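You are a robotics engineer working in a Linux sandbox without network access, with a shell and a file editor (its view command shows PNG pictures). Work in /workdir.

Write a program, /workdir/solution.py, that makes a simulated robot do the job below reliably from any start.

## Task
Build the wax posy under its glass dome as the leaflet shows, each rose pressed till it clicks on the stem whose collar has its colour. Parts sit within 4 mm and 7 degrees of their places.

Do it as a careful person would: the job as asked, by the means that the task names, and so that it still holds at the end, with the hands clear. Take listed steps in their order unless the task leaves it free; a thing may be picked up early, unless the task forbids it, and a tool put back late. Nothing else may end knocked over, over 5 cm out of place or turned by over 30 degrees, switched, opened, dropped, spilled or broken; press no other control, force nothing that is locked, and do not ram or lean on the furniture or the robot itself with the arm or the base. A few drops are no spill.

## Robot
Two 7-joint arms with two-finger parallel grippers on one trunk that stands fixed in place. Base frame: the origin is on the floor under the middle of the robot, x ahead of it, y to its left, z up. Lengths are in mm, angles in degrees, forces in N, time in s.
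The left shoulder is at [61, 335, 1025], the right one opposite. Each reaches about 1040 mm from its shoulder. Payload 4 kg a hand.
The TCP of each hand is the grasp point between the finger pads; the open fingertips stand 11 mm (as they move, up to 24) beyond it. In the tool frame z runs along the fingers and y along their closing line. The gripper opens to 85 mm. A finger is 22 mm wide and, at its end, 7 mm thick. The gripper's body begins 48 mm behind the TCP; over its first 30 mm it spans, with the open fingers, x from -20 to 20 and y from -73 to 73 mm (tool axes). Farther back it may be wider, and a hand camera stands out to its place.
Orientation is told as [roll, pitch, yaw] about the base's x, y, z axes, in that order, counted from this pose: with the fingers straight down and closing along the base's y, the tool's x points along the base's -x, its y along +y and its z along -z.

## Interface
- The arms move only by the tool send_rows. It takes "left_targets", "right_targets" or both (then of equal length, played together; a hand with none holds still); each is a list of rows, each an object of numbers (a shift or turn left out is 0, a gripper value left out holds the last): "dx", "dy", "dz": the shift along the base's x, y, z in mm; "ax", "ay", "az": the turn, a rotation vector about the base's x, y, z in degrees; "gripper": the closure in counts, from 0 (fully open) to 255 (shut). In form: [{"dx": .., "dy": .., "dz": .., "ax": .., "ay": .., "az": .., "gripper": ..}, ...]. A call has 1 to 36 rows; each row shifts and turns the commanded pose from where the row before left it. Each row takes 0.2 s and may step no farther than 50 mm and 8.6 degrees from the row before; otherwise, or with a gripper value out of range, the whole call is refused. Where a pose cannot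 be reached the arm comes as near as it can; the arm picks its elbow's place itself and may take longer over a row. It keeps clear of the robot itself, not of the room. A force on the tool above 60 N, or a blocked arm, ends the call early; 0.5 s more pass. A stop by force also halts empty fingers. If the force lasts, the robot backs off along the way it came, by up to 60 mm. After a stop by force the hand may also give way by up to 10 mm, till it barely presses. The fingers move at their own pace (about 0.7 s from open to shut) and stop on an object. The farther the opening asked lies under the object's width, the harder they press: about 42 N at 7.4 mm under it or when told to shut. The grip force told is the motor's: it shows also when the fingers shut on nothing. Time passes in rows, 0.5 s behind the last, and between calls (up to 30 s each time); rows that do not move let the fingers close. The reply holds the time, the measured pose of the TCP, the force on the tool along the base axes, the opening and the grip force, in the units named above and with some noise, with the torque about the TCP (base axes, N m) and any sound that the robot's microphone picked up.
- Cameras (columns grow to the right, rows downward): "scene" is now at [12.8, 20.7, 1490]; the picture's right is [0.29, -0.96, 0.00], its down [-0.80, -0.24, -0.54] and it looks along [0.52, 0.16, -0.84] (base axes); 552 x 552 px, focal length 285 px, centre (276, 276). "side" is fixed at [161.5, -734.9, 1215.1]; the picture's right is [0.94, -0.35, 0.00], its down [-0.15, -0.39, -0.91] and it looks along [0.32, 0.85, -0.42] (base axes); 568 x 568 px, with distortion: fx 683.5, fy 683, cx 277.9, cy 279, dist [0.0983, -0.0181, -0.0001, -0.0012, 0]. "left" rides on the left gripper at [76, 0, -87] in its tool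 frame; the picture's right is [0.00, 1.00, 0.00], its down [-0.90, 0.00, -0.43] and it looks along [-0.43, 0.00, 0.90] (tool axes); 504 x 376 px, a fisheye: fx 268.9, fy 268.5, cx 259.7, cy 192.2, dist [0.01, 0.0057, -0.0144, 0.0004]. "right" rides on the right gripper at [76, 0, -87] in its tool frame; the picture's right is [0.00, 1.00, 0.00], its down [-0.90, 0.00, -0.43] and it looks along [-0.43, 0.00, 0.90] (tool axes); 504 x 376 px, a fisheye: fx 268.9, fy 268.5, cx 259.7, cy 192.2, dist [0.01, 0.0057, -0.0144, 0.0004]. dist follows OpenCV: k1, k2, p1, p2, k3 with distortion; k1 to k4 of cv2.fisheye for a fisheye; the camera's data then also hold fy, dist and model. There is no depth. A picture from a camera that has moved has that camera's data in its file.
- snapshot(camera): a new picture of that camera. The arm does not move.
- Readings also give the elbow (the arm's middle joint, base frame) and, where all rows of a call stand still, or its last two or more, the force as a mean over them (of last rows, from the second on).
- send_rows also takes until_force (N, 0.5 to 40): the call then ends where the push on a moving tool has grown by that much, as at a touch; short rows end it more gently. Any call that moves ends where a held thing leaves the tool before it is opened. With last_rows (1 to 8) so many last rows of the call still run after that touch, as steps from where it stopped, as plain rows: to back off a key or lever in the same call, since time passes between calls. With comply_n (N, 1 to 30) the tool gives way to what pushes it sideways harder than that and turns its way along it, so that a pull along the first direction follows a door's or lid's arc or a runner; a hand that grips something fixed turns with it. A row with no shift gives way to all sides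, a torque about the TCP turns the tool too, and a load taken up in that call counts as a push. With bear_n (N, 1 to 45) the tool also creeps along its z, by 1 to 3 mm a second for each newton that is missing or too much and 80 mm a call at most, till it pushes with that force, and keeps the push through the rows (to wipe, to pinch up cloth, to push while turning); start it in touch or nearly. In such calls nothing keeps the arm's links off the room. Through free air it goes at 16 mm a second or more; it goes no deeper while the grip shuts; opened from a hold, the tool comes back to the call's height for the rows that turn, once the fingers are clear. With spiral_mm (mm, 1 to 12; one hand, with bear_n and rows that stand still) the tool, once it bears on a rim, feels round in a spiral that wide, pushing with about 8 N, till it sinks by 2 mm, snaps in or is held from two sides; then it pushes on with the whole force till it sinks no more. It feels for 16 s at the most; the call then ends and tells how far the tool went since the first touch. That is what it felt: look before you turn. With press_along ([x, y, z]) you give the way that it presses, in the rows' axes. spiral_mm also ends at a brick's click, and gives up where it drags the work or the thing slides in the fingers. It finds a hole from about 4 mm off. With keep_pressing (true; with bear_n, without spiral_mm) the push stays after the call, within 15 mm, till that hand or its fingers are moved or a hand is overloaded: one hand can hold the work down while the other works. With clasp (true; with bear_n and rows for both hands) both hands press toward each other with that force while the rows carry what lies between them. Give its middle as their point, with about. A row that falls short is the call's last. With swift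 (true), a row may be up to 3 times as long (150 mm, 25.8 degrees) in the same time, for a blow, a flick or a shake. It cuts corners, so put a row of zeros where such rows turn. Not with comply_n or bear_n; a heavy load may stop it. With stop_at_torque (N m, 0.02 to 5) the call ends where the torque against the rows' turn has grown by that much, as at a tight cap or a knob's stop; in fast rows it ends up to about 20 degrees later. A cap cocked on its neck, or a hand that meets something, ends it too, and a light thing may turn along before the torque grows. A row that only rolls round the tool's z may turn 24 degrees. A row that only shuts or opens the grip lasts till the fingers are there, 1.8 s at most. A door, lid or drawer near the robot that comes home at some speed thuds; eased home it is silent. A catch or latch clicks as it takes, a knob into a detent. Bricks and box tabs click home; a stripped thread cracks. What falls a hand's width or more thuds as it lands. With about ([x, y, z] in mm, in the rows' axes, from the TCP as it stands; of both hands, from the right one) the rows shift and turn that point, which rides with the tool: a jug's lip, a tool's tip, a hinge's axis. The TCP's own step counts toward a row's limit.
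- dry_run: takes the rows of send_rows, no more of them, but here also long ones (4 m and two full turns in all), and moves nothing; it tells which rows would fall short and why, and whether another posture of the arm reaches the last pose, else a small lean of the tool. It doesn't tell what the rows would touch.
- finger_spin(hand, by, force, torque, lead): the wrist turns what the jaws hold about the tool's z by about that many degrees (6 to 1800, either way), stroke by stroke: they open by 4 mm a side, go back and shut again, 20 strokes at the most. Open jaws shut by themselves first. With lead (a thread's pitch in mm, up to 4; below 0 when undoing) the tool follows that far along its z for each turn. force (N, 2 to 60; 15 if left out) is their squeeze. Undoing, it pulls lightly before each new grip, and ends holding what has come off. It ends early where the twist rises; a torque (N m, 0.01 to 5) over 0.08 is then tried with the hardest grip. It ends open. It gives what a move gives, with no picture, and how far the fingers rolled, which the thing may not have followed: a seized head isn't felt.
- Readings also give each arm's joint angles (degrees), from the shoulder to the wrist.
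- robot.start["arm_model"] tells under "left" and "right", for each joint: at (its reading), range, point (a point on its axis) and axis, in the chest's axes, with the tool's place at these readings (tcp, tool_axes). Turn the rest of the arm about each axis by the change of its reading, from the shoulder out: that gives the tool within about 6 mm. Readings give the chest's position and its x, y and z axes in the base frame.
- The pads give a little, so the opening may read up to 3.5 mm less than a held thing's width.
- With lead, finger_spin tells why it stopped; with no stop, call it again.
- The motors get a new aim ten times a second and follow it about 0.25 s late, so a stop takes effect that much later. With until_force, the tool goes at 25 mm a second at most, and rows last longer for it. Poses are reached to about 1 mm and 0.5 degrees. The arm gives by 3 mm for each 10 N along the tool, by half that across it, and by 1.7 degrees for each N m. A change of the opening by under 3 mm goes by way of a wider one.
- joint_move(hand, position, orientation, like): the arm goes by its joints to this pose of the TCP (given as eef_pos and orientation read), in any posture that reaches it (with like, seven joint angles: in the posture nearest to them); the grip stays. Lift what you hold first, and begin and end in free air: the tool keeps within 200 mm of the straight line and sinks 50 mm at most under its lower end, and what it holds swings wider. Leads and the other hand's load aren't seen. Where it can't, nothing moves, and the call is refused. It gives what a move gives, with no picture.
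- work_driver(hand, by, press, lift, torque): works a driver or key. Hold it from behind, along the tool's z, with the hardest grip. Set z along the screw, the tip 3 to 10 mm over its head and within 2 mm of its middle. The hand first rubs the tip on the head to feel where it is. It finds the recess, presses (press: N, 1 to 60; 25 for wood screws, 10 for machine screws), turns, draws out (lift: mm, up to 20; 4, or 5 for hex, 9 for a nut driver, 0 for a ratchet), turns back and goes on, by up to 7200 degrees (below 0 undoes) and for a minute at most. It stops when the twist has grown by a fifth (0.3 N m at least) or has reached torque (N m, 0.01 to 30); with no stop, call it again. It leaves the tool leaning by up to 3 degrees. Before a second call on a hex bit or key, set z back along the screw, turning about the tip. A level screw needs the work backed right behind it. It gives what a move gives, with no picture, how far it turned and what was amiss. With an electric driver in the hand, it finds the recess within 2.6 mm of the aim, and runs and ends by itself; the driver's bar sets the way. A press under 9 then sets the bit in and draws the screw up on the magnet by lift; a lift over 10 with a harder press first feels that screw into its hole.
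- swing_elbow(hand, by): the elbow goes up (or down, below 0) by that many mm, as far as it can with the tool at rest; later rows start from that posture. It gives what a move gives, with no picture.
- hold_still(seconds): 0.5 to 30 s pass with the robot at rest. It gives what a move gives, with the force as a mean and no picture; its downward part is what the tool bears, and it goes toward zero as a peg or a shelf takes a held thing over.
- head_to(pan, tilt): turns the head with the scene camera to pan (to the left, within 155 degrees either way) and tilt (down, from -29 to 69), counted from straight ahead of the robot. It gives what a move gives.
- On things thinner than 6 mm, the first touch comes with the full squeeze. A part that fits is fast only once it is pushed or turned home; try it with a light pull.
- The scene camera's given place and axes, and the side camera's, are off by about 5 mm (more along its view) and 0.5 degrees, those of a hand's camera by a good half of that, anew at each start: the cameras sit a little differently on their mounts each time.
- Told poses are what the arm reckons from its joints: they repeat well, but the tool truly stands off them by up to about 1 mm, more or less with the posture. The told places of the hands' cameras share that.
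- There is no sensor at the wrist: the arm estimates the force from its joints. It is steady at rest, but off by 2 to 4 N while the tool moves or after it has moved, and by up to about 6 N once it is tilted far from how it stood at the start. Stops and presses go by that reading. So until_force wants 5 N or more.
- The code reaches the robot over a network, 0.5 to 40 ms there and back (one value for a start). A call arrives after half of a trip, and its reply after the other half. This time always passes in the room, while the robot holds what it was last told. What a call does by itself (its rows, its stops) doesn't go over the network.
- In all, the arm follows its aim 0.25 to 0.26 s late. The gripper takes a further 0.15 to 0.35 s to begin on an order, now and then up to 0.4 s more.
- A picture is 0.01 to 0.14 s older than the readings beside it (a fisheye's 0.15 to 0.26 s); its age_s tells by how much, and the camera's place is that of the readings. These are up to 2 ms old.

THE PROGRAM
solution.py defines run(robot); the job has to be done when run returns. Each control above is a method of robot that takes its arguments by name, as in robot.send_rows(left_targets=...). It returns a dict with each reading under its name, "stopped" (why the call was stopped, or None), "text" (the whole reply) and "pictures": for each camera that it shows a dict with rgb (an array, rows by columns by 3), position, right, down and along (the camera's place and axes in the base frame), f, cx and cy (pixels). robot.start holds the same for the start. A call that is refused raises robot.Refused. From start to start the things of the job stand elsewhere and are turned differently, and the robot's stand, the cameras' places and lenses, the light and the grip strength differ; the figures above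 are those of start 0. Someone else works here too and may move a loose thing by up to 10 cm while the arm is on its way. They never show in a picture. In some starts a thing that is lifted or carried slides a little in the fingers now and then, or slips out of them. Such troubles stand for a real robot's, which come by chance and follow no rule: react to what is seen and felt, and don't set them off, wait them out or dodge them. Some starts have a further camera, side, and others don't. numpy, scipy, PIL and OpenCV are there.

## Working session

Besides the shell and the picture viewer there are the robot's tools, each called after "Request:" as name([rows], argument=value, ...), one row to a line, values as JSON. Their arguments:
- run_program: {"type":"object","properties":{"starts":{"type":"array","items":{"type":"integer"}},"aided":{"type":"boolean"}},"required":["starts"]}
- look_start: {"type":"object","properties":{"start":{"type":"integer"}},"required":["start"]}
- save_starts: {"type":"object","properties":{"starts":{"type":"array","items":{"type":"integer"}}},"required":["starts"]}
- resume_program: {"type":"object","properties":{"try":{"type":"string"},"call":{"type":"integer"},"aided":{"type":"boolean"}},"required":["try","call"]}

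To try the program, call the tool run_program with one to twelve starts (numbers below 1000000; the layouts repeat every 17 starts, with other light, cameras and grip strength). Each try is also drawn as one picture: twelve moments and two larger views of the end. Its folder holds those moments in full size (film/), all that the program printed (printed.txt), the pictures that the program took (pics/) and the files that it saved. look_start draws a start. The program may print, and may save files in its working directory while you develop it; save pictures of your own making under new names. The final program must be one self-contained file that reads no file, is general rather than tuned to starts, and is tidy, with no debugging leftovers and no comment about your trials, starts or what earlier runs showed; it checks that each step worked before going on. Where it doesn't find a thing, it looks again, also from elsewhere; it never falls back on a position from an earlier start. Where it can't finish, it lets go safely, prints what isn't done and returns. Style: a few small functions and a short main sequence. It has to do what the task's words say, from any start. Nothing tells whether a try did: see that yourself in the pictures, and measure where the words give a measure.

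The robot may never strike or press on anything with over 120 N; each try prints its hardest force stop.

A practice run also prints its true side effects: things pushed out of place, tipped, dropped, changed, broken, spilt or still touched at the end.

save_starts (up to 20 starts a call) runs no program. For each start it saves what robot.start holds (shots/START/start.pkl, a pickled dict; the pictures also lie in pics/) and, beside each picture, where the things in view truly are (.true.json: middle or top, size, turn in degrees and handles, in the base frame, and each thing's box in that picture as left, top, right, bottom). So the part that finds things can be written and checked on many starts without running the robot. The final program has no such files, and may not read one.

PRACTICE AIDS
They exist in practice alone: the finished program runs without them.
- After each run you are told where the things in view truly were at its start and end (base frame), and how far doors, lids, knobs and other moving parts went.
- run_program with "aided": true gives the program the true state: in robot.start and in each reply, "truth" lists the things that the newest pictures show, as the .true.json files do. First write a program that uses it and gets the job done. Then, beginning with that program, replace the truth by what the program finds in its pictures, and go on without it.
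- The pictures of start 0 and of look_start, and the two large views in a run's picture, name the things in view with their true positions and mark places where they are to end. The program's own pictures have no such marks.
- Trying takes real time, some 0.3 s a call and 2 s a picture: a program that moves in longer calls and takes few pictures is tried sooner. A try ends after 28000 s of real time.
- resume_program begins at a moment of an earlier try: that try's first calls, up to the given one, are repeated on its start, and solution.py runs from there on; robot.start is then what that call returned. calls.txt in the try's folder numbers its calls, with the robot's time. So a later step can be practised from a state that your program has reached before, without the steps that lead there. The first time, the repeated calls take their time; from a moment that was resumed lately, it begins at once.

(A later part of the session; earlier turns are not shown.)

View /workdir/pics/a.png

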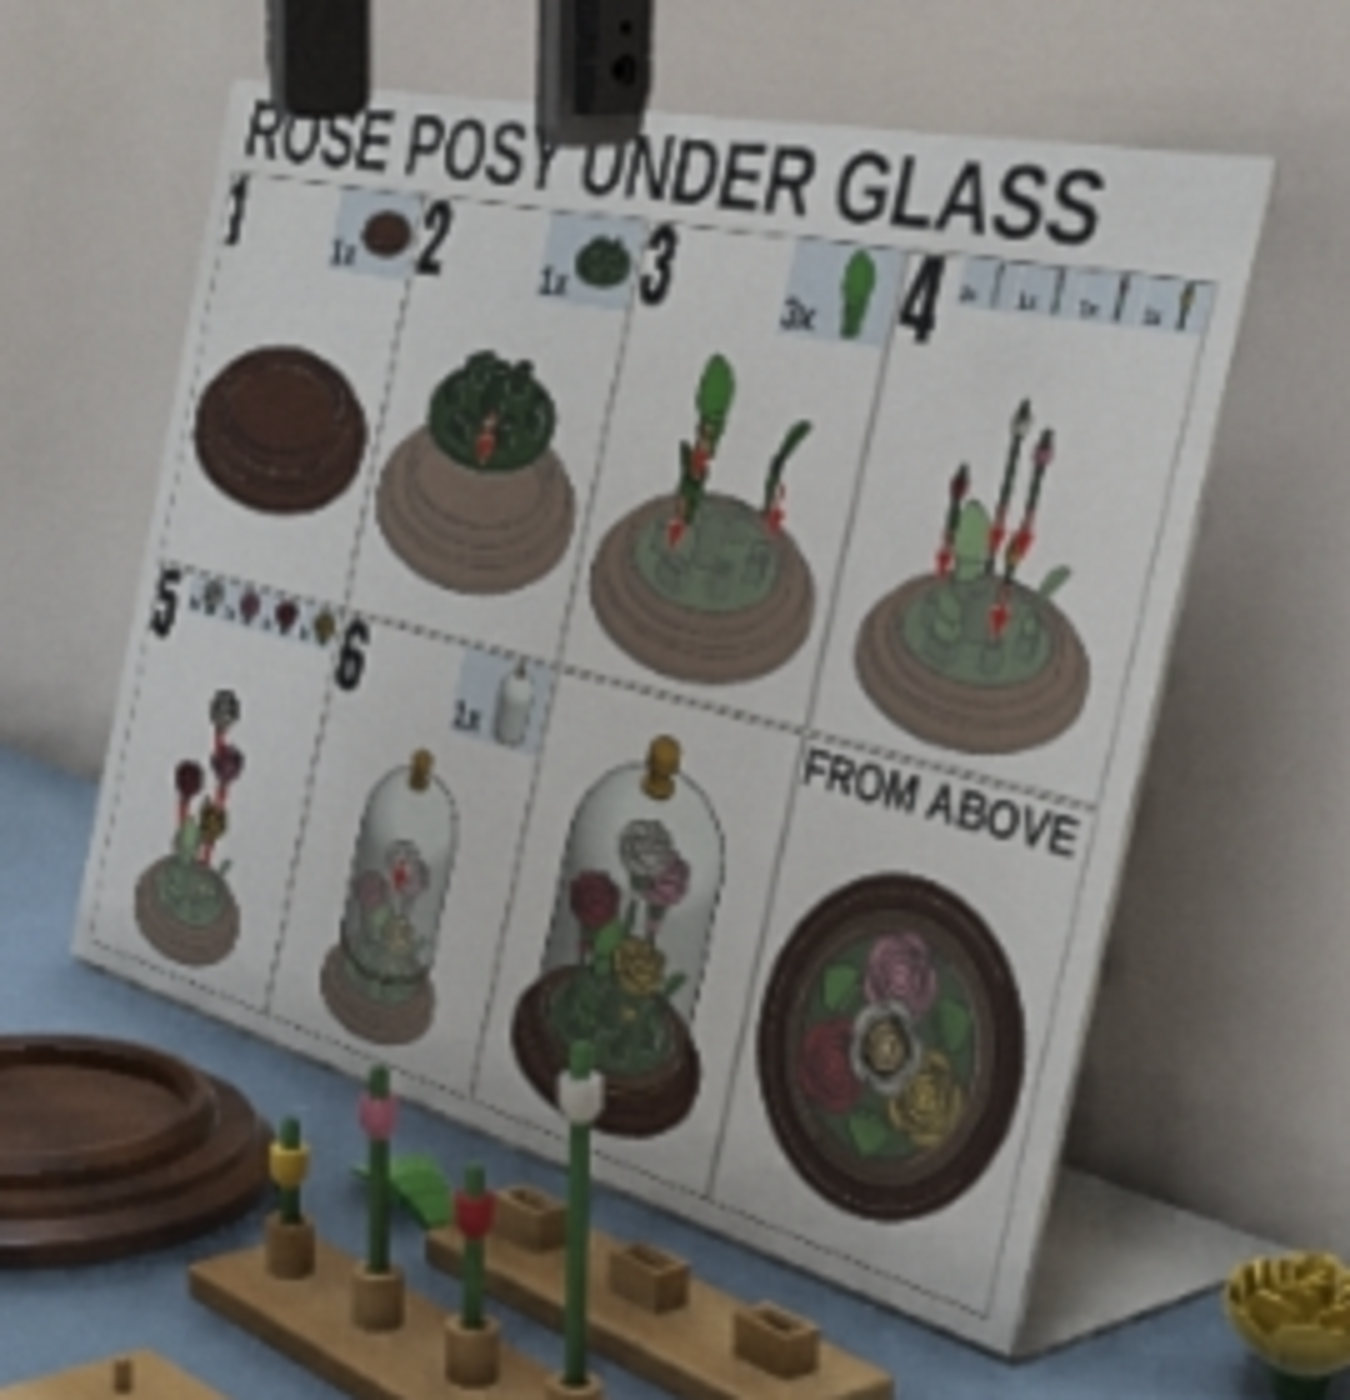

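View /workdir/pics/m_side1.png

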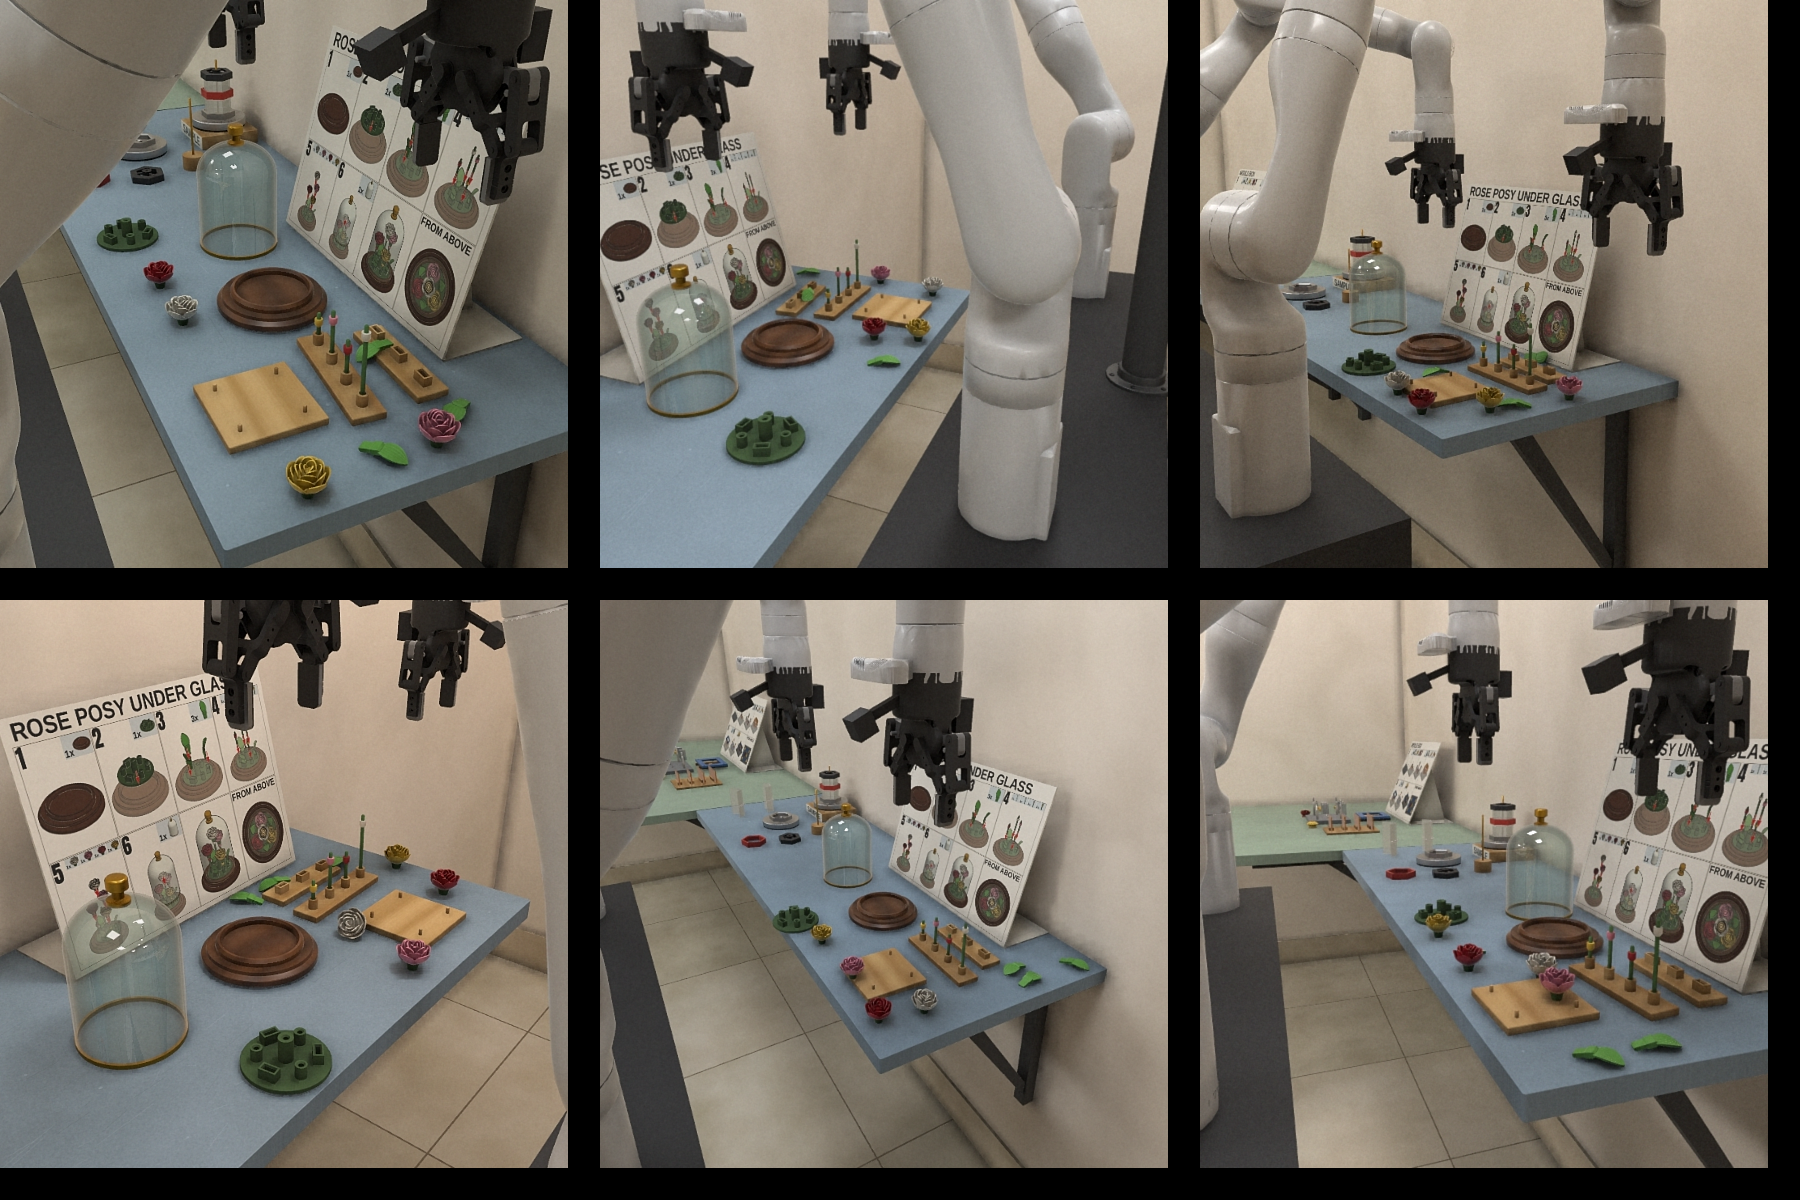

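View /workdir/pics/m_side2.png

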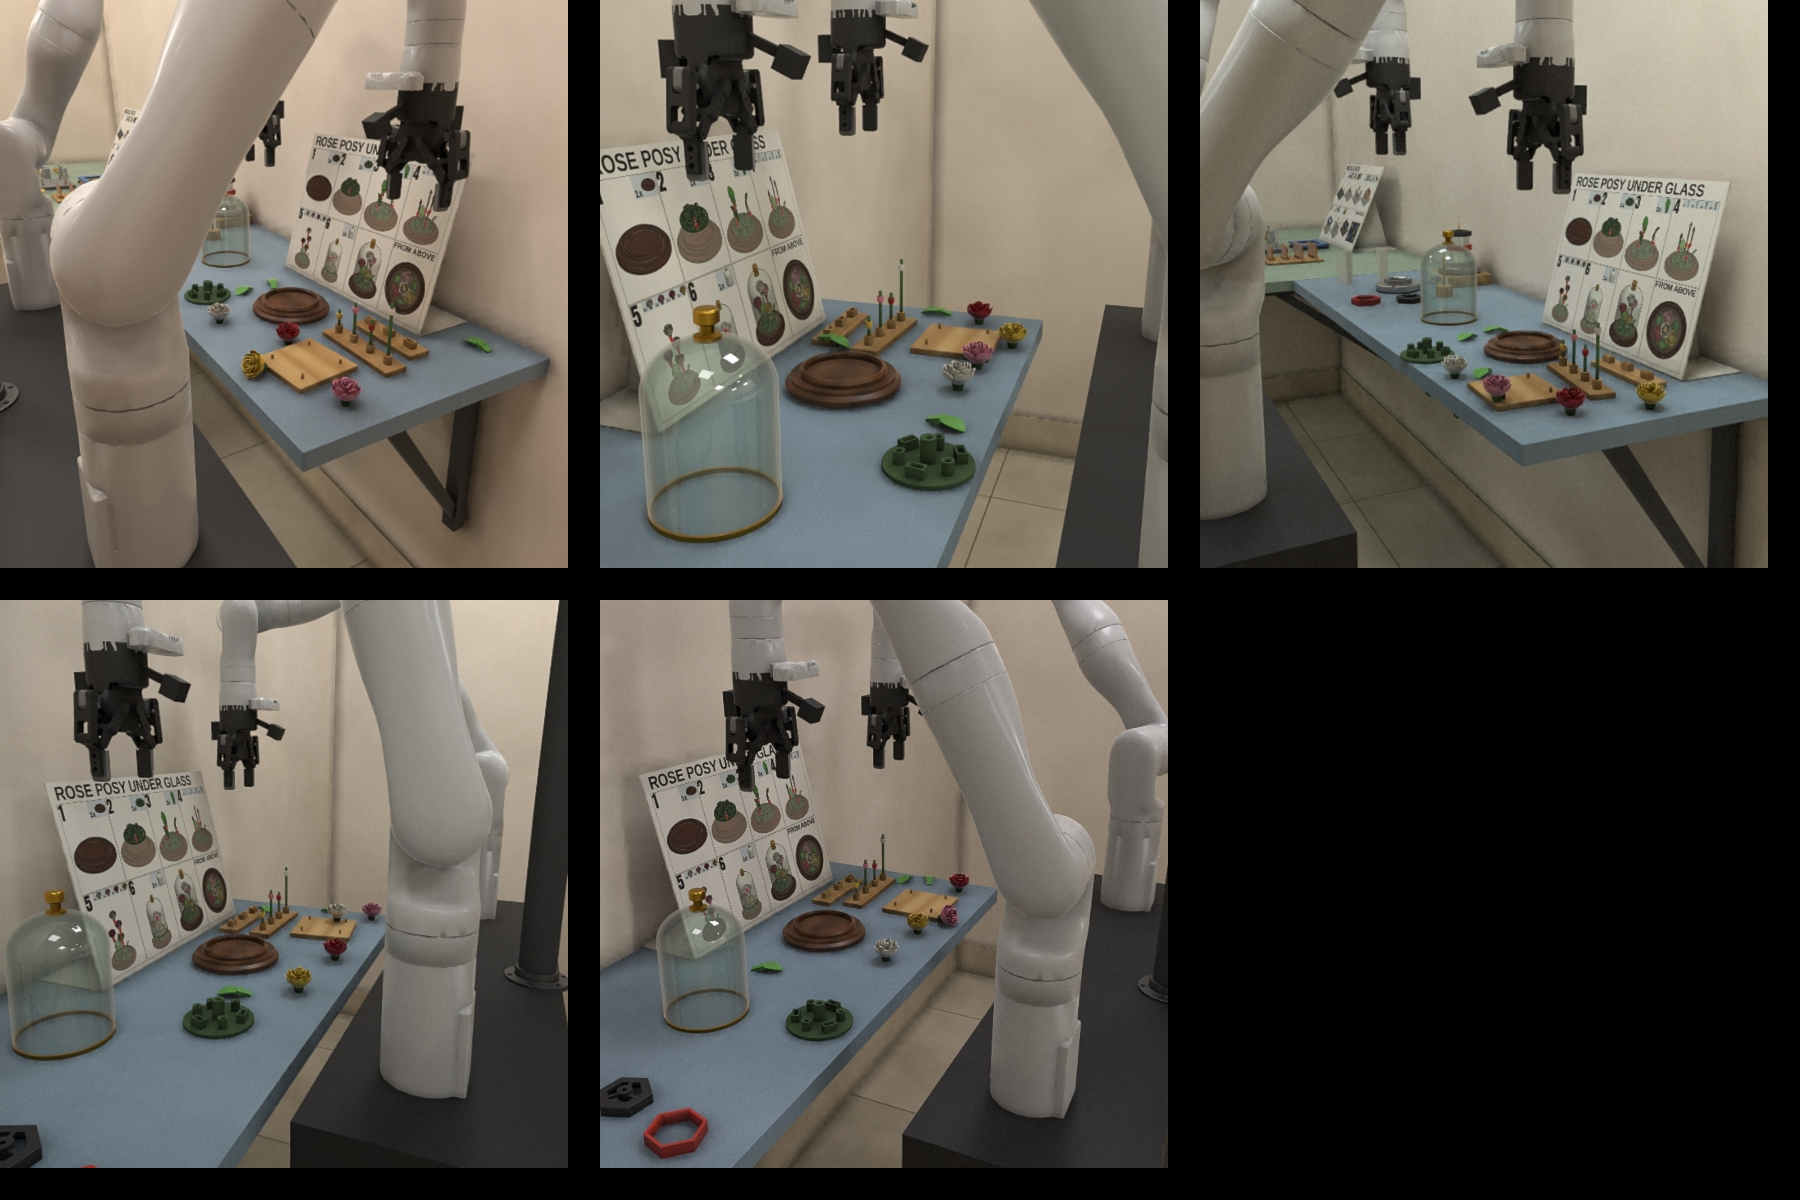

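```bash
mkdir -p /workdir/dev; cd /workdir; cat > dev/base.py <<'EOF'
import numpy as np, time, pickle
from scipy.spatial.transform import Rotation as Rot
R0 = np.diag([-1., 1., -1.])
def ori(roll=0, pitch=0, yaw=0):
    return Rot.from_euler('xyz', [roll, pitch, yaw], degrees=True).as_matrix() @ R0
class Arm:
    def __init__(s, robot, side):
        s.robot, s.side = robot, side
        s.take(robot.start)
    def take(s, r):
        s.r = r
        s.p = np.array(r[s.side+'_eef_pos'], float); s.R = ori(*r[s.side+'_orientation'])
        return r
    def rows(s, p, R, step=40, turn=8, grip=None):
        d = np.array(p, float)-s.p; w = Rot.from_matrix(R@s.R.T).as_rotvec(degrees=True)
        n = int(max(1, np.ceil(np.linalg.norm(d)/step), np.ceil(np.linalg.norm(w)/turn)))
        row = dict(zip(('dx','dy','dz','ax','ay','az'), map(float, np.r_[d, w]/n)))
        if grip is not None: row['gripper'] = grip
        return [row]*n
    def send(s, rows, **k):
        return s.take(s.robot.send_rows(**{s.side+'_targets': rows}, **k))
    def go(s, p, R=None, step=40, grip=None, **k):
        R = s.R if R is None else R
        rows = s.rows(p, R, step, grip=grip)
        for i in range(0, len(rows), 36):
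            r = s.send(rows[i:i+36], **k)
        print(s.side, 'go', np.round(p,1), '->', s.p, r[s.side+'_orientation'], r['stopped'], 't', r['clock'], 'F', r[s.side+'_ft_force'], list(r['pictures']))
        return r
    def look(s):
        r = s.robot.snapshot(camera=s.side); s.take(r); return r['pictures'][s.side]
EOF
cat dev/base.py > solution.py; cat >> solution.py <<'EOF'
def run(robot):
    L, R = Arm(robot,'left'), Arm(robot,'right')
    r = L.go([400, 330, 1050]); print(r['text']); print(r.keys())
    # leaflet
    def face(y, z):
        x = 575 + (z-740)*0.39
        Rm = ori(0,-45,0)
        cam = np.array([x,y,z]) - 150*(Rm@np.array([-.43,0,.903]))
        return cam - Rm@np.array([76,0,-87.]), Rm
    R.go([450,-150,1000], ori(0,-45,0))
    for y,z in [(-140,950),(-40,950),(60,950),(60,840),(-40,840),(-140,840)]:
        p,Rm = face(y,z)
        R.go(p,Rm); r=robot.snapshot(camera='right')
    print(r['text'])
    R.go([450,-150,1000], ori(0,-45,0))
    R.go([400,-100,950], ori())
    for p,o in [([309,73,830],(0,0,0)),([309,73,800],(0,0,0)),([380,73,800],(0,25,0)),([450,100,830],(0,0,0)),([450,100,900],(0,0,0)),([460,-127,880],(0,0,0)),([414,-246,900],(0,0,0)),([414,-246,780],(0,0,0)),([330,-249,800],(0,0,0))]:
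        R.go(p,ori(*o)); R.look()
    R.go([400,-200,1000],ori())
EOF
```

```text
(no output)
```

Request:
run_program(starts=[1], aided=true)

```text
start 1: the program crashed; ended at 17 s after 18 calls; force stops 0; side effects: none; picture: runs/002_start1/film.png
truly, at the start (base frame, mm): green stem holder middle [309.0, 73.0, 756.0], turned 164.0 degrees; short stem middle [460.0, -67.0, 771.0], turned -91.0 degrees; medium stem middle [459.0, -147.0, 777.0], turned -91.0 degrees; long stem middle [460.0, -107.0, 784.0], turned -91.0 degrees; tall stem middle [458.0, -187.0, 798.0], turned -91.0 degrees; wax leaf middle [414.0, -246.0, 743.0], turned 17.0 degrees; wax leaf middle [417.0, 215.0, 743.0], turned 20.0 degrees; wax leaf middle [528.0, -27.0, 743.0], turned -8.0 degrees; glass dome middle [431.0, 387.0, 831.0], turned -145.0 degrees; yellow wax rose middle [632.0, -255.0, 757.0], turned -63.0 degrees; red wax rose middle [317.0, -23.0, 757.0], turned 163.0 degrees; pink wax rose middle [330.0, -249.0, 757.0], turned -52.0 degrees; white wax rose middle [490.0, 259.0, 757.0], turned -36.0 degrees; stem rest middle [459.0, -127.0, 752.0], turned -91.0 degrees; rose rest middle [350.0, -140.0, 749.0], turned -90.0 degrees; leaflet middle [632.0, 9.0, 888.0], turned -87.0 degrees
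truly, at the end (base frame, mm): green stem holder middle [309.0, 73.0, 756.0], turned 164.0 degrees; short stem middle [460.0, -67.0, 771.0], turned -91.0 degrees; medium stem middle [459.0, -147.0, 777.0], turned -91.0 degrees; long stem middle [460.0, -107.0, 784.0], turned -91.0 degrees; tall stem middle [458.0, -187.0, 798.0], turned -91.0 degrees; wax leaf middle [414.0, -246.0, 743.0], turned 17.0 degrees; wax leaf middle [417.0, 215.0, 743.0], turned 20.0 degrees; wax leaf middle [528.0, -27.0, 743.0], turned -8.0 degrees; glass dome middle [431.0, 387.0, 831.0], turned -145.0 degrees; yellow wax rose middle [632.0, -255.0, 757.0], turned -63.0 degrees; red wax rose middle [317.0, -23.0, 757.0], turned 163.0 degrees; pink wax rose middle [330.0, -249.0, 757.0], turned -52.0 degrees; white wax rose middle [490.0, 259.0, 757.0], turned -36.0 degrees; walnut base middle [450.0, 50.0, 753.0], turned -90.0 degrees; rose rest middle [350.0, -140.0, 749.0], turned -90.0 degrees; stem rest middle [459.0, -127.0, 752.0], turned -91.0 degrees
8.8, 19.9, -57.1, 88.9, 16.7, 80.3, 140.6]
right_elbow: [187.9, -382.1, 1421.9]
left joints allow a turn about the tool's z of: [0.0, -350.0]
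chest position: [-0.0, 0.2, 1024.9]
chest axes: [[1.0, 0.0, 0.0], [0.0, 1.0, 0.0], [0.0, 0.0, 1.0]]
head pan, tilt: [14.1, 62.7]
dict_keys(['stopped', 'text', 'clock', 'left_eef_pos', 'left_orientation', 'left_ft_force', 'left_wrist_torque', 'left_opening', 'left_finger_force', 'left_joint angles', 'left_elbow', 'right_eef_pos', 'right_orientation', 'right_ft_force', 'right_wrist_torque', 'right_opening', 'right_finger_force', 'right_joint angles', 'right_elbow', "left joints allow a turn about the tool's z of", 'chest position', 'chest axes', 'head pan, tilt', 'truth', 'pictures'])
right go [ 450 -150 1000] -> [ 448.7 -149.5  999.9] [0.1, -44.8, 0.0] None t 3.9 F [-2.9, -3.0, 2.2] []
right go [ 630.8 -140.   992.4] -> [ 631.7 -141.1  991.9] [0.0, -45.1, 0.0] None t 5.5 F [-3.4, -0.4, 0.5] []
right go [630.8 -40.  992.4] -> [630.7 -39.3 993.4] [-0.1, -45.1, 0.0] None t 6.6 F [-1.6, -1.8, 0.4] []
right go [630.8  60.  992.4] -> [631.2  60.7 992. ] [0.0, -45.0, -0.1] None t 7.8 F [-0.5, -1.4, 1.0] []
right go [587.9  60.  882.4] -> [587.5  59.8 882.6] [0.1, -45.2, -0.1] None t 9.0 F [-0.9, -1.3, 1.4] []
right go [587.9 -40.  882.4] -> [587.3 -40.6 882.3] [0.1, -45.1, 0.0] None t 10.1 F [-1.4, -0.8, 0.7] []
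right go [ 587.9 -140.   882.4] -> [ 587.7 -139.9  881.8] [0.0, -44.6, 0.1] None t 11.3 F [-1.9, -1.7, -1.5] []
taken
right go [ 450 -150 1000] -> [ 450.6 -149.9 1000.4] [0.0, -44.9, 0.1] None t 12.9 F [-0.7, 0.2, 0.7] []
right go [ 400 -100  950] -> [400.1 -99.6 950.1] [-0.2, -0.4, 0.2] None t 15.0 F [0.2, -0.5, 1.3] []
right go [309  73 830] -> [308.9  73.4 829.6] [-0.1, 0.4, -0.1] None t 16.9 F [-1.4, -2.2, 1.9] []
Traceback (most recent call last):
  File "solution.py", line 48, in run
    R.go(p,ori(*o)); R.look()
                     ~~~~~~^^
  File "solution.py", line 30, in look
    r = s.robot.snapshot(camera=s.side); s.take(r); return r['pictures'][s.side]
                                         ~~~~~~^^^
  File "solution.py", line 12, in take
    s.p = np.array(r[s.side+'_eef_pos'], float); s.R = ori(*r[s.side+'_orientation'])
                   ~^^^^^^^^^^^^^^^^^^^
KeyError: 'right_eef_pos'
```

```bash
cd /workdir; ls -R runs; cat runs/002_start1/printed.txt | head -40; cat runs/002_start1/calls.txt; cat runs/002_start1/pics/*right.json | head -3; python3 -c "
from PIL import Image
import glob
fs=sorted(glob.glob('runs/002_start1/pics/*right.png'))[1:7]
W=Image.new('RGB',(3*640,2*480))
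for k,f in enumerate(fs): W.paste(Image.open(f).rotate(180).resize((640,478),Image.BICUBIC),(k%3*640,k//3*480))
W.save('pics/a.png')"
```

```text
runs:
002_start1

runs/002_start1:
calls.txt
film
film.png
pics
printed.txt
solution.py

runs/002_start1/film:
00_0s.png
01_0s.png
02_5s.png
03_5s.png
04_5s.png
05_11s.png
06_11s.png
07_17s.png
08_17s.png
09_17s.png
10_17s.png
11_17s.png

runs/002_start1/pics:
000_left.json
000_left.png
000_right.json
000_right.png
000_scene.json
000_scene.png
000_side.json
000_side.png
005_right.json
005_right.png
007_right.json
007_right.png
009_right.json
009_right.png
011_right.json
011_right.png
013_right.json
013_right.png
016_right.json
016_right.png
021_right.json
021_right.png
left go [ 400  330 1050] -> [ 399.4  329.7 1050. ] [0.0, -0.1, -0.1] None t 1.6 F [-0.7, 0.9, -0.9] []
clock: 1.6
left_eef_pos: [399.4, 329.7, 1050.0]
left_orientation: [0.0, -0.1, -0.1]
left_ft_force: [-0.7, 0.9, -0.9]
left_wrist_torque: [-0.17, -0.27, -0.05]
left_opening: 85.2
left_finger_force: 0.0
left_joint angles: [-30.9, 7.0, -34.5, 99.8, 4.1, 74.5, 175.5]
left_elbow: [96.9, 360.0, 1443.0]
right_eef_pos: [423.3, -179.2, 1062.2]
right_orientation: [0.1, 0.0, 0.0]
right_ft_force: [-1.3, -0.2, 1.9]
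right_wrist_torque: [0.0, -0.16, 0.0]
right_opening: 85.2
right_finger_force: 0.0
right_joint angles: [-18.8, 19.9, -57.1, 88.9, 16.7, 80.3, 140.6]
right_elbow: [187.9, -382.1, 1421.9]
left joints allow a turn about the tool's z of: [0.0, -350.0]
chest position: [-0.0, 0.2, 1024.9]
chest axes: [[1.0, 0.0, 0.0], [0.0, 1.0, 0.0], [0.0, 0.0, 1.0]]
head pan, tilt: [14.1, 62.7]
dict_keys(['stopped', 'text', 'clock', 'left_eef_pos', 'left_orientation', 'left_ft_force', 'left_wrist_torque', 'left_opening', 'left_finger_force', 'left_joint angles', 'left_elbow', 'right_eef_pos', 'right_orientation', 'right_ft_force', 'right_wrist_torque', 'right_opening', 'right_finger_force', 'right_joint angles', 'right_elbow', "left joints allow a turn about the tool's z of", 'chest position', 'chest axes', 'head pan, tilt', 'truth', 'pictures'])
right go [ 450 -150 1000] -> [ 448.7 -149.5  999.9] [0.1, -44.8, 0.0] None t 3.9 F [-2.9, -3.0, 2.2] []
right go [ 630.8 -140.   992.4] -> [ 631.7 -141.1  991.9] [0.0, -45.1, 0.0] None t 5.5 F [-3.4, -0.4, 0.5] []
right go [630.8 -40.  992.4] -> [630.7 -39.3 993.4] [-0.1, -45.1, 0.0] None t 6.6 F [-1.6, -1.8, 0.4] []
right go [630.8  60.  992.4] -> [631.2  60.7 992. ] [0.0, -45.0, -0.1] None t 7.8 F [-0.5, -1.4, 1.0] []
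right go [587.9  60.  882.4] -> [587.5  59.8 882.6] [0.1, -45.2, -0.1] None t 9.0 F [-0.9, -1.3, 1.4] []
right go [587.9 -40.  882.4] -> [587.3 -40.6 882.3] [0.1, -45.1, 0.0] None t 10.1 F [-1.4, -0.8, 0.7] []
right go [ 587.9 -140.   882.4] -> [ 587.7 -139.9  881.8] [0.0, -44.6, 0.1] None t 11.3 F [-1.9, -1.7, -1.5] []
taken
right go [ 450 -150 1000] -> [ 450.6 -149.9 1000.4] [0.0, -44.9, 0.1] None t 12.9 F [-0.7, 0.2, 0.7] []
right go [ 400 -100  950] -> [400.1 -99.6 950.1] [-0.2, -0.4, 0.2] None t 15.0 F [0.2, -0.5, 1.3] []
right go [309  73 830] -> [308.9  73.4 829.6] [-0.1, 0.4, -0.1] None t 16.9 F [-1.4, -2.2, 1.9] []
Traceback (most recent call last):
  File "solution.py", line 48, in run
1 1.6 s send_rows
2 3.9 s send_rows
3 5.5 s send_rows
4 5.5 s snapshot
5 6.6 s send_rows
6 6.7 s snapshot
7 7.8 s send_rows
8 7.8 s snapshot
9 9.0 s send_rows
10 9.0 s snapshot
11 10.1 s send_rows
12 10.1 s snapshot
13 11.3 s send_rows
14 11.3 s snapshot
15 12.9 s send_rows
16 15.0 s send_rows
17 16.9 s send_rows
18 16.9 s snapshot
{"position": [347.2, -179.6, 1147.7], "right": [-0.0015, 1.0, 0.0009], "down": [0.9026, 0.0009, 0.4306], "along": [0.4306, 0.0014, -0.9026], "f": 268.9, "cx": 259.7, "cy": 192.2, "fy": 268.5, "dist": [0.01, 0.0057, -0.0144, 0.0004], "model": "fisheye", "age_s": 0.23}{"position": [516.5, -141.3, 997.7], "right": [-0.0013, 1.0, -0.001], "down": [0.3318, 0.0014, 0.9434], "along": [0.9434, 0.0009, -0.3318], "f": 268.9, "cx": 259.7, "cy": 192.2, "fy": 268.5, "dist": [0.01, 0.0057, -0.0144, 0.0004], "model": "fisheye", "age_s": 0.227}{"position": [515.6, -39.3, 999.1], "right": [0.0003, 1.0, -0.0022], "down": [0.3307, 0.0019, 0.9438], "along": [0.9438, -0.0011, -0.3307], "f": 268.9, "cx": 259.7, "cy": 192.2, "fy": 268.5, "dist": [0.01, 0.0057, -0.0144, 0.0004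], "model": "fisheye", "age_s": 0.224}{"position": [515.8, 60.7, 997.9], "right": [0.0001, 1.0, -0.0014], "down": [0.3338, 0.0013, 0.9426], "along": [0.9426, -0.0006, -0.3338], "f": 268.9, "cx": 259.7, "cy": 192.2, "fy": 268.5, "dist": [0.01, 0.0057, -0.0144, 0.0004], "model": "fisheye", "age_s": 0.222}{"position": [472.2, 59.7, 888.1], "right": [-0.0003, 1.0, -0.0009], "down": [0.3309, 0.0009, 0.9437], "along": [0.9437, -0.0, -0.3309], "f": 268.9, "cx": 259.7, "cy": 192.2, "fy": 268.5, "dist": [0.01, 0.0057, -0.0144, 0.0004], "model": "fisheye", "age_s": 0.243}{"position": [472.4, -40.8, 888.5], "right": [-0.0024, 1.0, 0.0004], "down": [0.3324, 0.0005, 0.9431], "along": [0.9431, 0.0025, -0.3325], "f": 268.9, "cx": 259.7, "cy": 192.2, "fy": 268.5, "dist": [0.01, 0.0057, -0.0144, 0.0004], "model": "fisheye", "age_s": 0.24}{"position": [472.5, -140.7, 888.8], "right": [-0.0029, 1.0, -0.0014], "down": [0.3407, 0.0022, 0.9401], "along": [0.9401, 0.0022, -0.3407], "f": 268.9, "cx": 259.7, "cy": 192.2, "fy": 268.5, "dist": [0.01, 0.0057, -0.0144, 0.0004], "model": "fisheye", "age_s": 0.238}{"position": [233.4, 73.3, 915.4], "right": [0.0012, 1.0, -0.003], "down": [0.9053, 0.0001, 0.4248], "along": [0.4248, -0.0032, -0.9053], "f": 268.9, "cx": 259.7, "cy": 192.2, "fy": 268.5, "dist": [0.01, 0.0057, -0.0144, 0.0004], "model": "fisheye", "age_s": 0.238}
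```

View /workdir/pics/a.png

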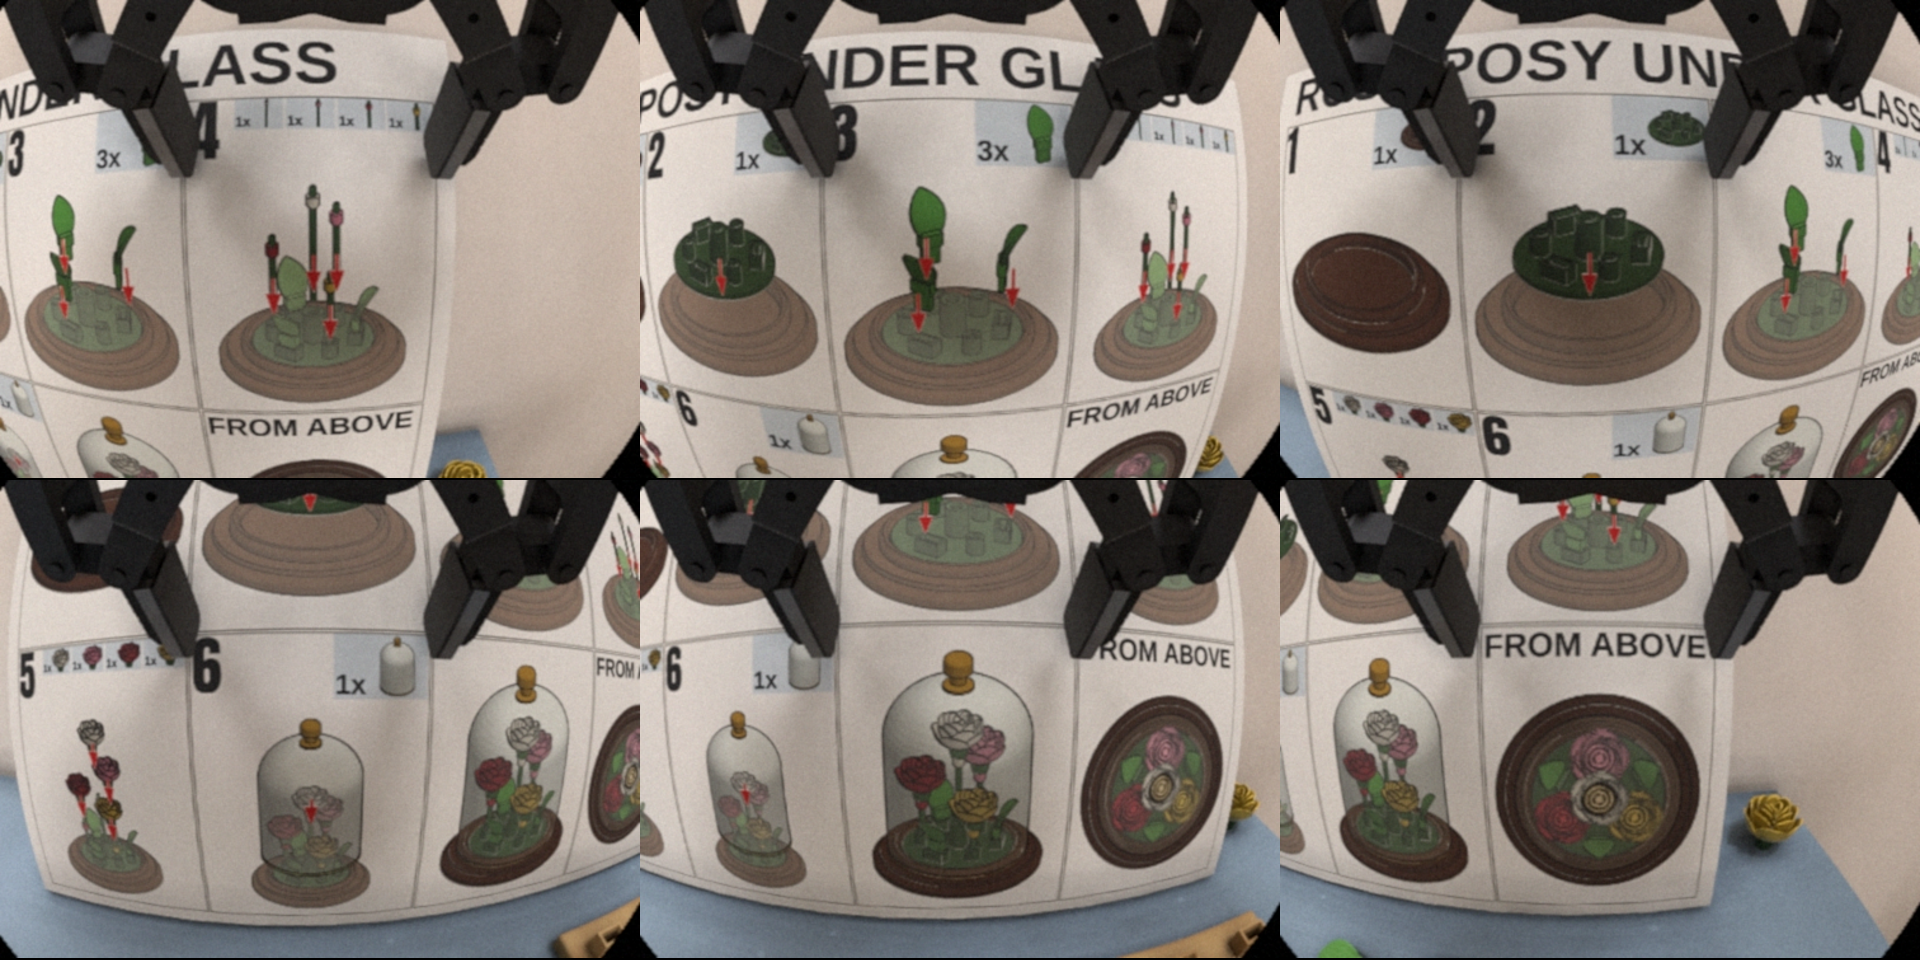

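```bash
cd /workdir; sed -i "s/r = s.robot.snapshot(camera=s.side); s.take(r); return/r = s.robot.snapshot(camera=s.side); return/" dev/base.py
cat dev/base.py > solution.py; cat >> solution.py <<'EOF'
def run(robot):
    L, R = Arm(robot,'left'), Arm(robot,'right')
    r = L.go([400, 330, 1050])
    R.go([400,-100,950], ori())
    def view(target, dist, o):
        Rm = ori(*o)
        cam = np.array(target,float) - dist*(Rm@np.array([-.43,0,.903]))
        R.go(cam - Rm@np.array([76,0,-87.]), Rm); robot.hold_still(seconds=0.5); R.look()
    def up(z=950): R.go([R.p[0],R.p[1],z])
    view([309,73,750],170,(0,25,0))
    view([309,73,750],140,(0,25,0))
    view([309,73,750],150,(0,0,0))
    up(860)
    view([450,50,760],220,(0,25,0))
    view([450,50,760],170,(0,0,0))
    up()
    view([460,-127,790],200,(0,0,0))
    up()
    view([414,-246,745],135,(0,25,0))
    view([414,-246,745],135,(0,0,0))
    up(850)
    view([330,-249,760],150,(0,25,0))
    view([330,-249,760],150,(0,-25,0))
    view([330,-249,760],130,(0,-45,0))
    up(850)
    view([414,-246,745],160,(0,-30,90))
    up(900)
    R.go([400,-200,1000],ori())
    r = robot.dry_run(right_targets=[{'dx':10,'az':-200}])
    print(r)
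EOF
```

```text
(no output)
```

Request:
run_program(starts=[1])

```text
start 1: the program ran to its end; ended at 47 s after 46 calls; force stops 0; side effects: none; picture: runs/003_start1/film.png
truly, at the start (base frame, mm): green stem holder middle [309.0, 73.0, 756.0], turned 164.0 degrees; short stem middle [460.0, -67.0, 771.0], turned -91.0 degrees; medium stem middle [459.0, -147.0, 777.0], turned -91.0 degrees; long stem middle [460.0, -107.0, 784.0], turned -91.0 degrees; tall stem middle [458.0, -187.0, 798.0], turned -91.0 degrees; wax leaf middle [414.0, -246.0, 743.0], turned 17.0 degrees; wax leaf middle [417.0, 215.0, 743.0], turned 20.0 degrees; wax leaf middle [528.0, -27.0, 743.0], turned -8.0 degrees; glass dome middle [431.0, 387.0, 831.0], turned -145.0 degrees; yellow wax rose middle [632.0, -255.0, 757.0], turned -63.0 degrees; red wax rose middle [317.0, -23.0, 757.0], turned 163.0 degrees; pink wax rose middle [330.0, -249.0, 757.0], turned -52.0 degrees; white wax rose middle [490.0, 259.0, 757.0], turned -36.0 degrees; stem rest middle [459.0, -127.0, 752.0], turned -91.0 degrees; rose rest middle [350.0, -140.0, 749.0], turned -90.0 degrees; leaflet middle [632.0, 9.0, 888.0], turned -87.0 degrees
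truly, at the end (base frame, mm): green stem holder middle [309.0, 73.0, 756.0], turned 164.0 degrees; short stem middle [497.0, -119.0, 744.0], turned -168.0 degrees; medium stem middle [455.0, -174.0, 777.0], turned -102.0 degrees; long stem middle [420.0, -150.0, 744.0], turned -22.0 degrees; tall stem middle [453.0, -214.0, 799.0], turned -77.0 degrees; wax leaf middle [414.0, -246.0, 743.0], turned 17.0 degrees; wax leaf middle [417.0, 215.0, 743.0], turned 20.0 degrees; wax leaf middle [528.0, -27.0, 743.0], turned -8.0 degrees; glass dome middle [431.0, 387.0, 831.0], turned -145.0 degrees; yellow wax rose middle [632.0, -255.0, 757.0], turned -63.0 degrees; red wax rose middle [317.0, -23.0, 757.0], turned 163.0 degrees; pink wax rose middle [330.0, -249.0, 757.0], turned -52.0 degrees; white wax rose middle [490.0, 259.0, 757.0], turned -36.0 degrees; stem rest middle [457.0, -154.0, 752.0], turned -96.0 degrees; rose rest middle [350.0, -140.0, 749.0], turned -90.0 degrees; leaf rest middle [525.0, -135.0, 751.0], turned -90.0 degrees
left go [ 400  330 1050] -> [ 399.6  329.8 1050.5] [0.0, -0.1, -0.1] None t 1.6 F [-0.8, 0.8, -0.6] []
right go [ 400 -100  950] -> [399.2 -99.9 949.7] [0.0, 0.1, 0.0] None t 3.0 F [-1.1, -0.3, -0.1] []
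right go [339.7  73.  809.1] -> [340.9  73.2 809. ] [-0.2, 25.1, -0.1] None t 4.8 F [-1.5, -1.7, 2.3] []
right go [340.  73. 779.] -> [340.   72.5 780. ] [0.1, 25.1, -0.1] None t 6.5 F [-1.5, -0.4, 0.5] []
right go [320.5  73.  798.4] -> [319.5  72.8 798.1] [0.0, -0.4, 0.1] None t 9.1 F [-0.7, -1.4, 3.3] []
right go [319.5  72.8 860. ] -> [320.2  73.3 859.6] [0.0, -0.4, 0.2] None t 11.1 F [-2.3, -0.2, -0.6] []
right go [480.3  50.  869.1] -> [480.   49.3 870.3] [0.4, 25.4, 0.0] None t 12.7 F [-3.1, 0.2, 1.2] []
right go [452.9  50.  826.5] -> [453.   49.8 825.1] [-0.2, -0.1, 0.0] None t 15.2 F [-1.5, -2.0, 0.2] []
right go [453.   49.8 950. ] -> [452.9  50.  950.9] [-0.2, -0.1, 0.1] None t 17.8 F [-2.6, -2.6, 1.5] []
right go [ 450.  -127.   883.6] -> [ 450.3 -127.3  883.3] [0.0, -0.2, 0.1] None t 19.3 F [-1.0, -1.7, 1.6] []
right go [ 450.3 -127.3  950. ] -> [ 449.6 -127.4  950.5] [-0.2, -0.2, 0.1] None t 21.3 F [-2.1, -0.6, 1.1] []
right go [ 445. -246.  769.] -> [ 445.6 -244.9  768.4] [0.1, 24.8, -0.1] None t 23.7 F [-2.7, -0.6, 1.8] []
right go [ 432.  -246.   779.9] -> [ 432.4 -247.1  779.7] [-0.1, 0.2, -0.2] None t 26.9 F [-1.9, -0.8, 0.9] []
right go [ 432.4 -247.1  850. ] -> [ 431.6 -246.5  850.3] [-0.1, 0.0, -0.2] None t 28.9 F [-0.8, -1.6, 0.5] []
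right go [ 360.9 -249.   799.1] -> [ 360.6 -249.5  799.1] [0.1, 25.4, -0.1] None t 30.3 F [-1.1, -0.3, 0.4] []
right go [ 319.9 -249.   808.8] -> [ 331.2 -248.2  806.4] [-0.1, -11.1, 0.1] None t 33.3 F [-0.7, 0.5, -1.0] []
right go [ 322.7 -249.   795.7] -> [ 331.7 -248.7  806.1] [-0.2, -11.5, 0.1] None t 35.5 F [-0.4, -0.9, 0.6] []
right go [ 331.7 -248.7  850. ] -> [ 331.7 -248.5  850.1] [-0.2, -11.6, 0.1] None t 37.7 F [-2.7, -2.1, 1.5] []
right go [ 414.  -268.5  798.4] -> [ 399.1 -265.   807.5] [2.4, -27.2, 73.1] None t 42.1 F [-0.4, -2.3, 2.2] []
right go [ 399.1 -265.   900. ] -> [ 399.3 -264.8  900. ] [2.3, -27.0, 73.1] None t 44.2 F [0.7, -1.7, 1.0] []
right go [ 400 -200 1000] -> [ 400.4 -199.5 1000. ] [0.1, 0.1, -0.2] None t 46.9 F [-1.5, -2.1, 1.2] []
{'stopped': None, 'text': 'every row is in reach', 'every row is in reach': '', 'pictures': {}}
```

View /workdir/runs/002_start1/film.png

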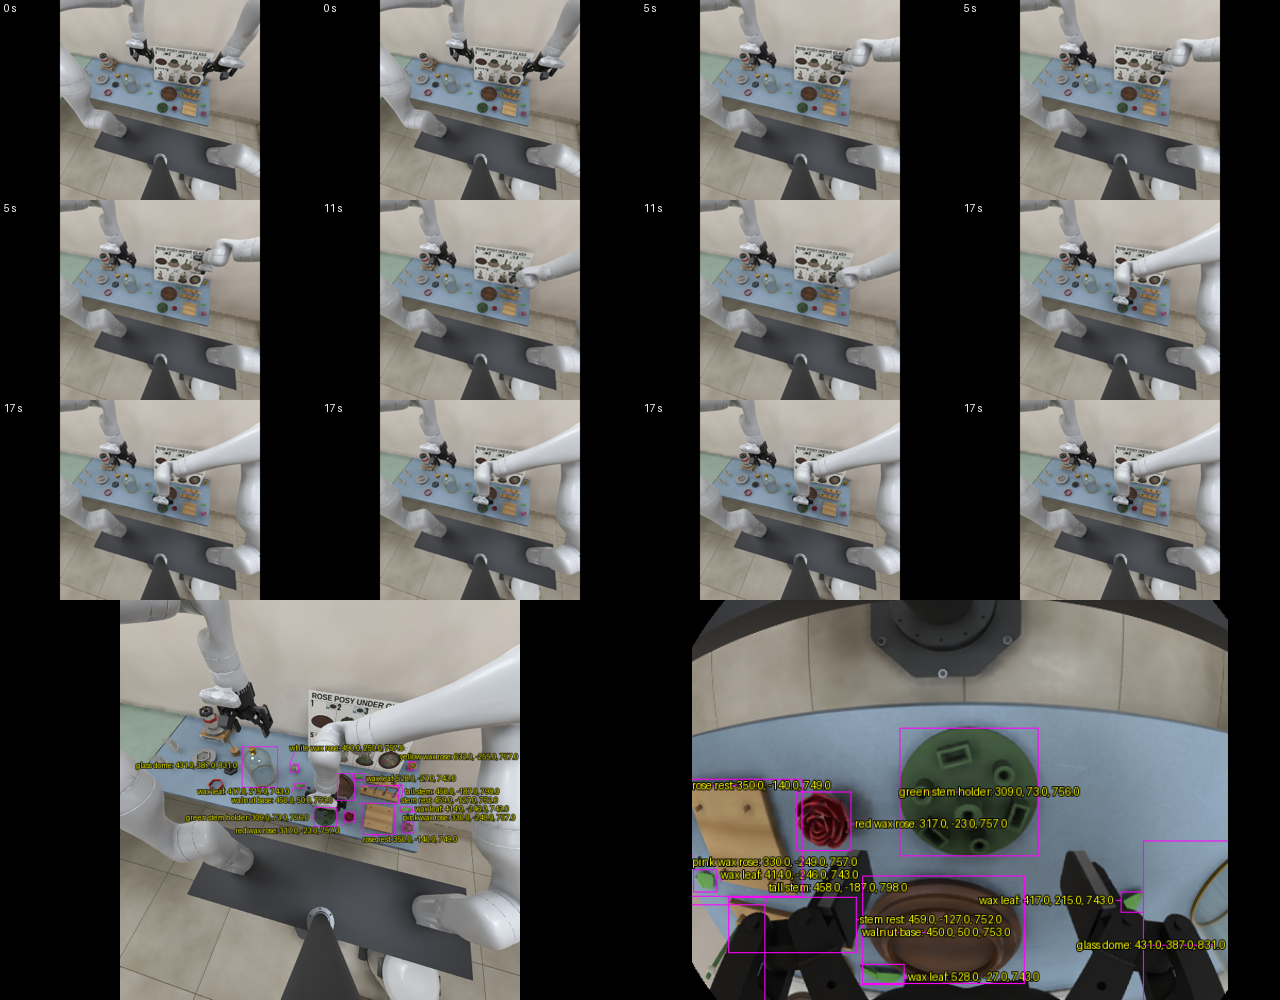

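```bash
cd /workdir; cat > dev/mont.py <<'EOF'
import sys, glob
from PIL import Image, ImageDraw
def mont(fs, out, cols=3, sc=1.27, rot=True):
    w,h=int(504*sc),int(376*sc)
    rows=(len(fs)+cols-1)//cols
    W=Image.new('RGB',(cols*w,rows*h))
    for k,f in enumerate(fs):
        im=Image.open(f).convert('RGB')
        if rot and im.size==(504,376): im=im.rotate(180)
        im=im.resize((w,h),Image.BICUBIC) if im.size==(504,376) else im.resize((h,h),Image.BICUBIC)
        ImageDraw.Draw(im).text((5,5),f.split('/')[-1],fill=(255,255,0))
        W.paste(im,(k%cols*w,k//cols*h))
    W.save(out)
if __name__=='__main__':
    fs=sorted(glob.glob(sys.argv[1]))
    a,b=int(sys.argv[2]),int(sys.argv[3])
    print(len(fs))
    mont(fs[a:b],'/workdir/pics/a.png',cols=int(sys.argv[4]) if len(sys.argv)>4 else 3, sc=float(sys.argv[5]) if len(sys.argv)>5 else 1.27)
EOF
python3 dev/mont.py 'runs/003_start1/pics/*right.png' 1 13
```

```text
13
```

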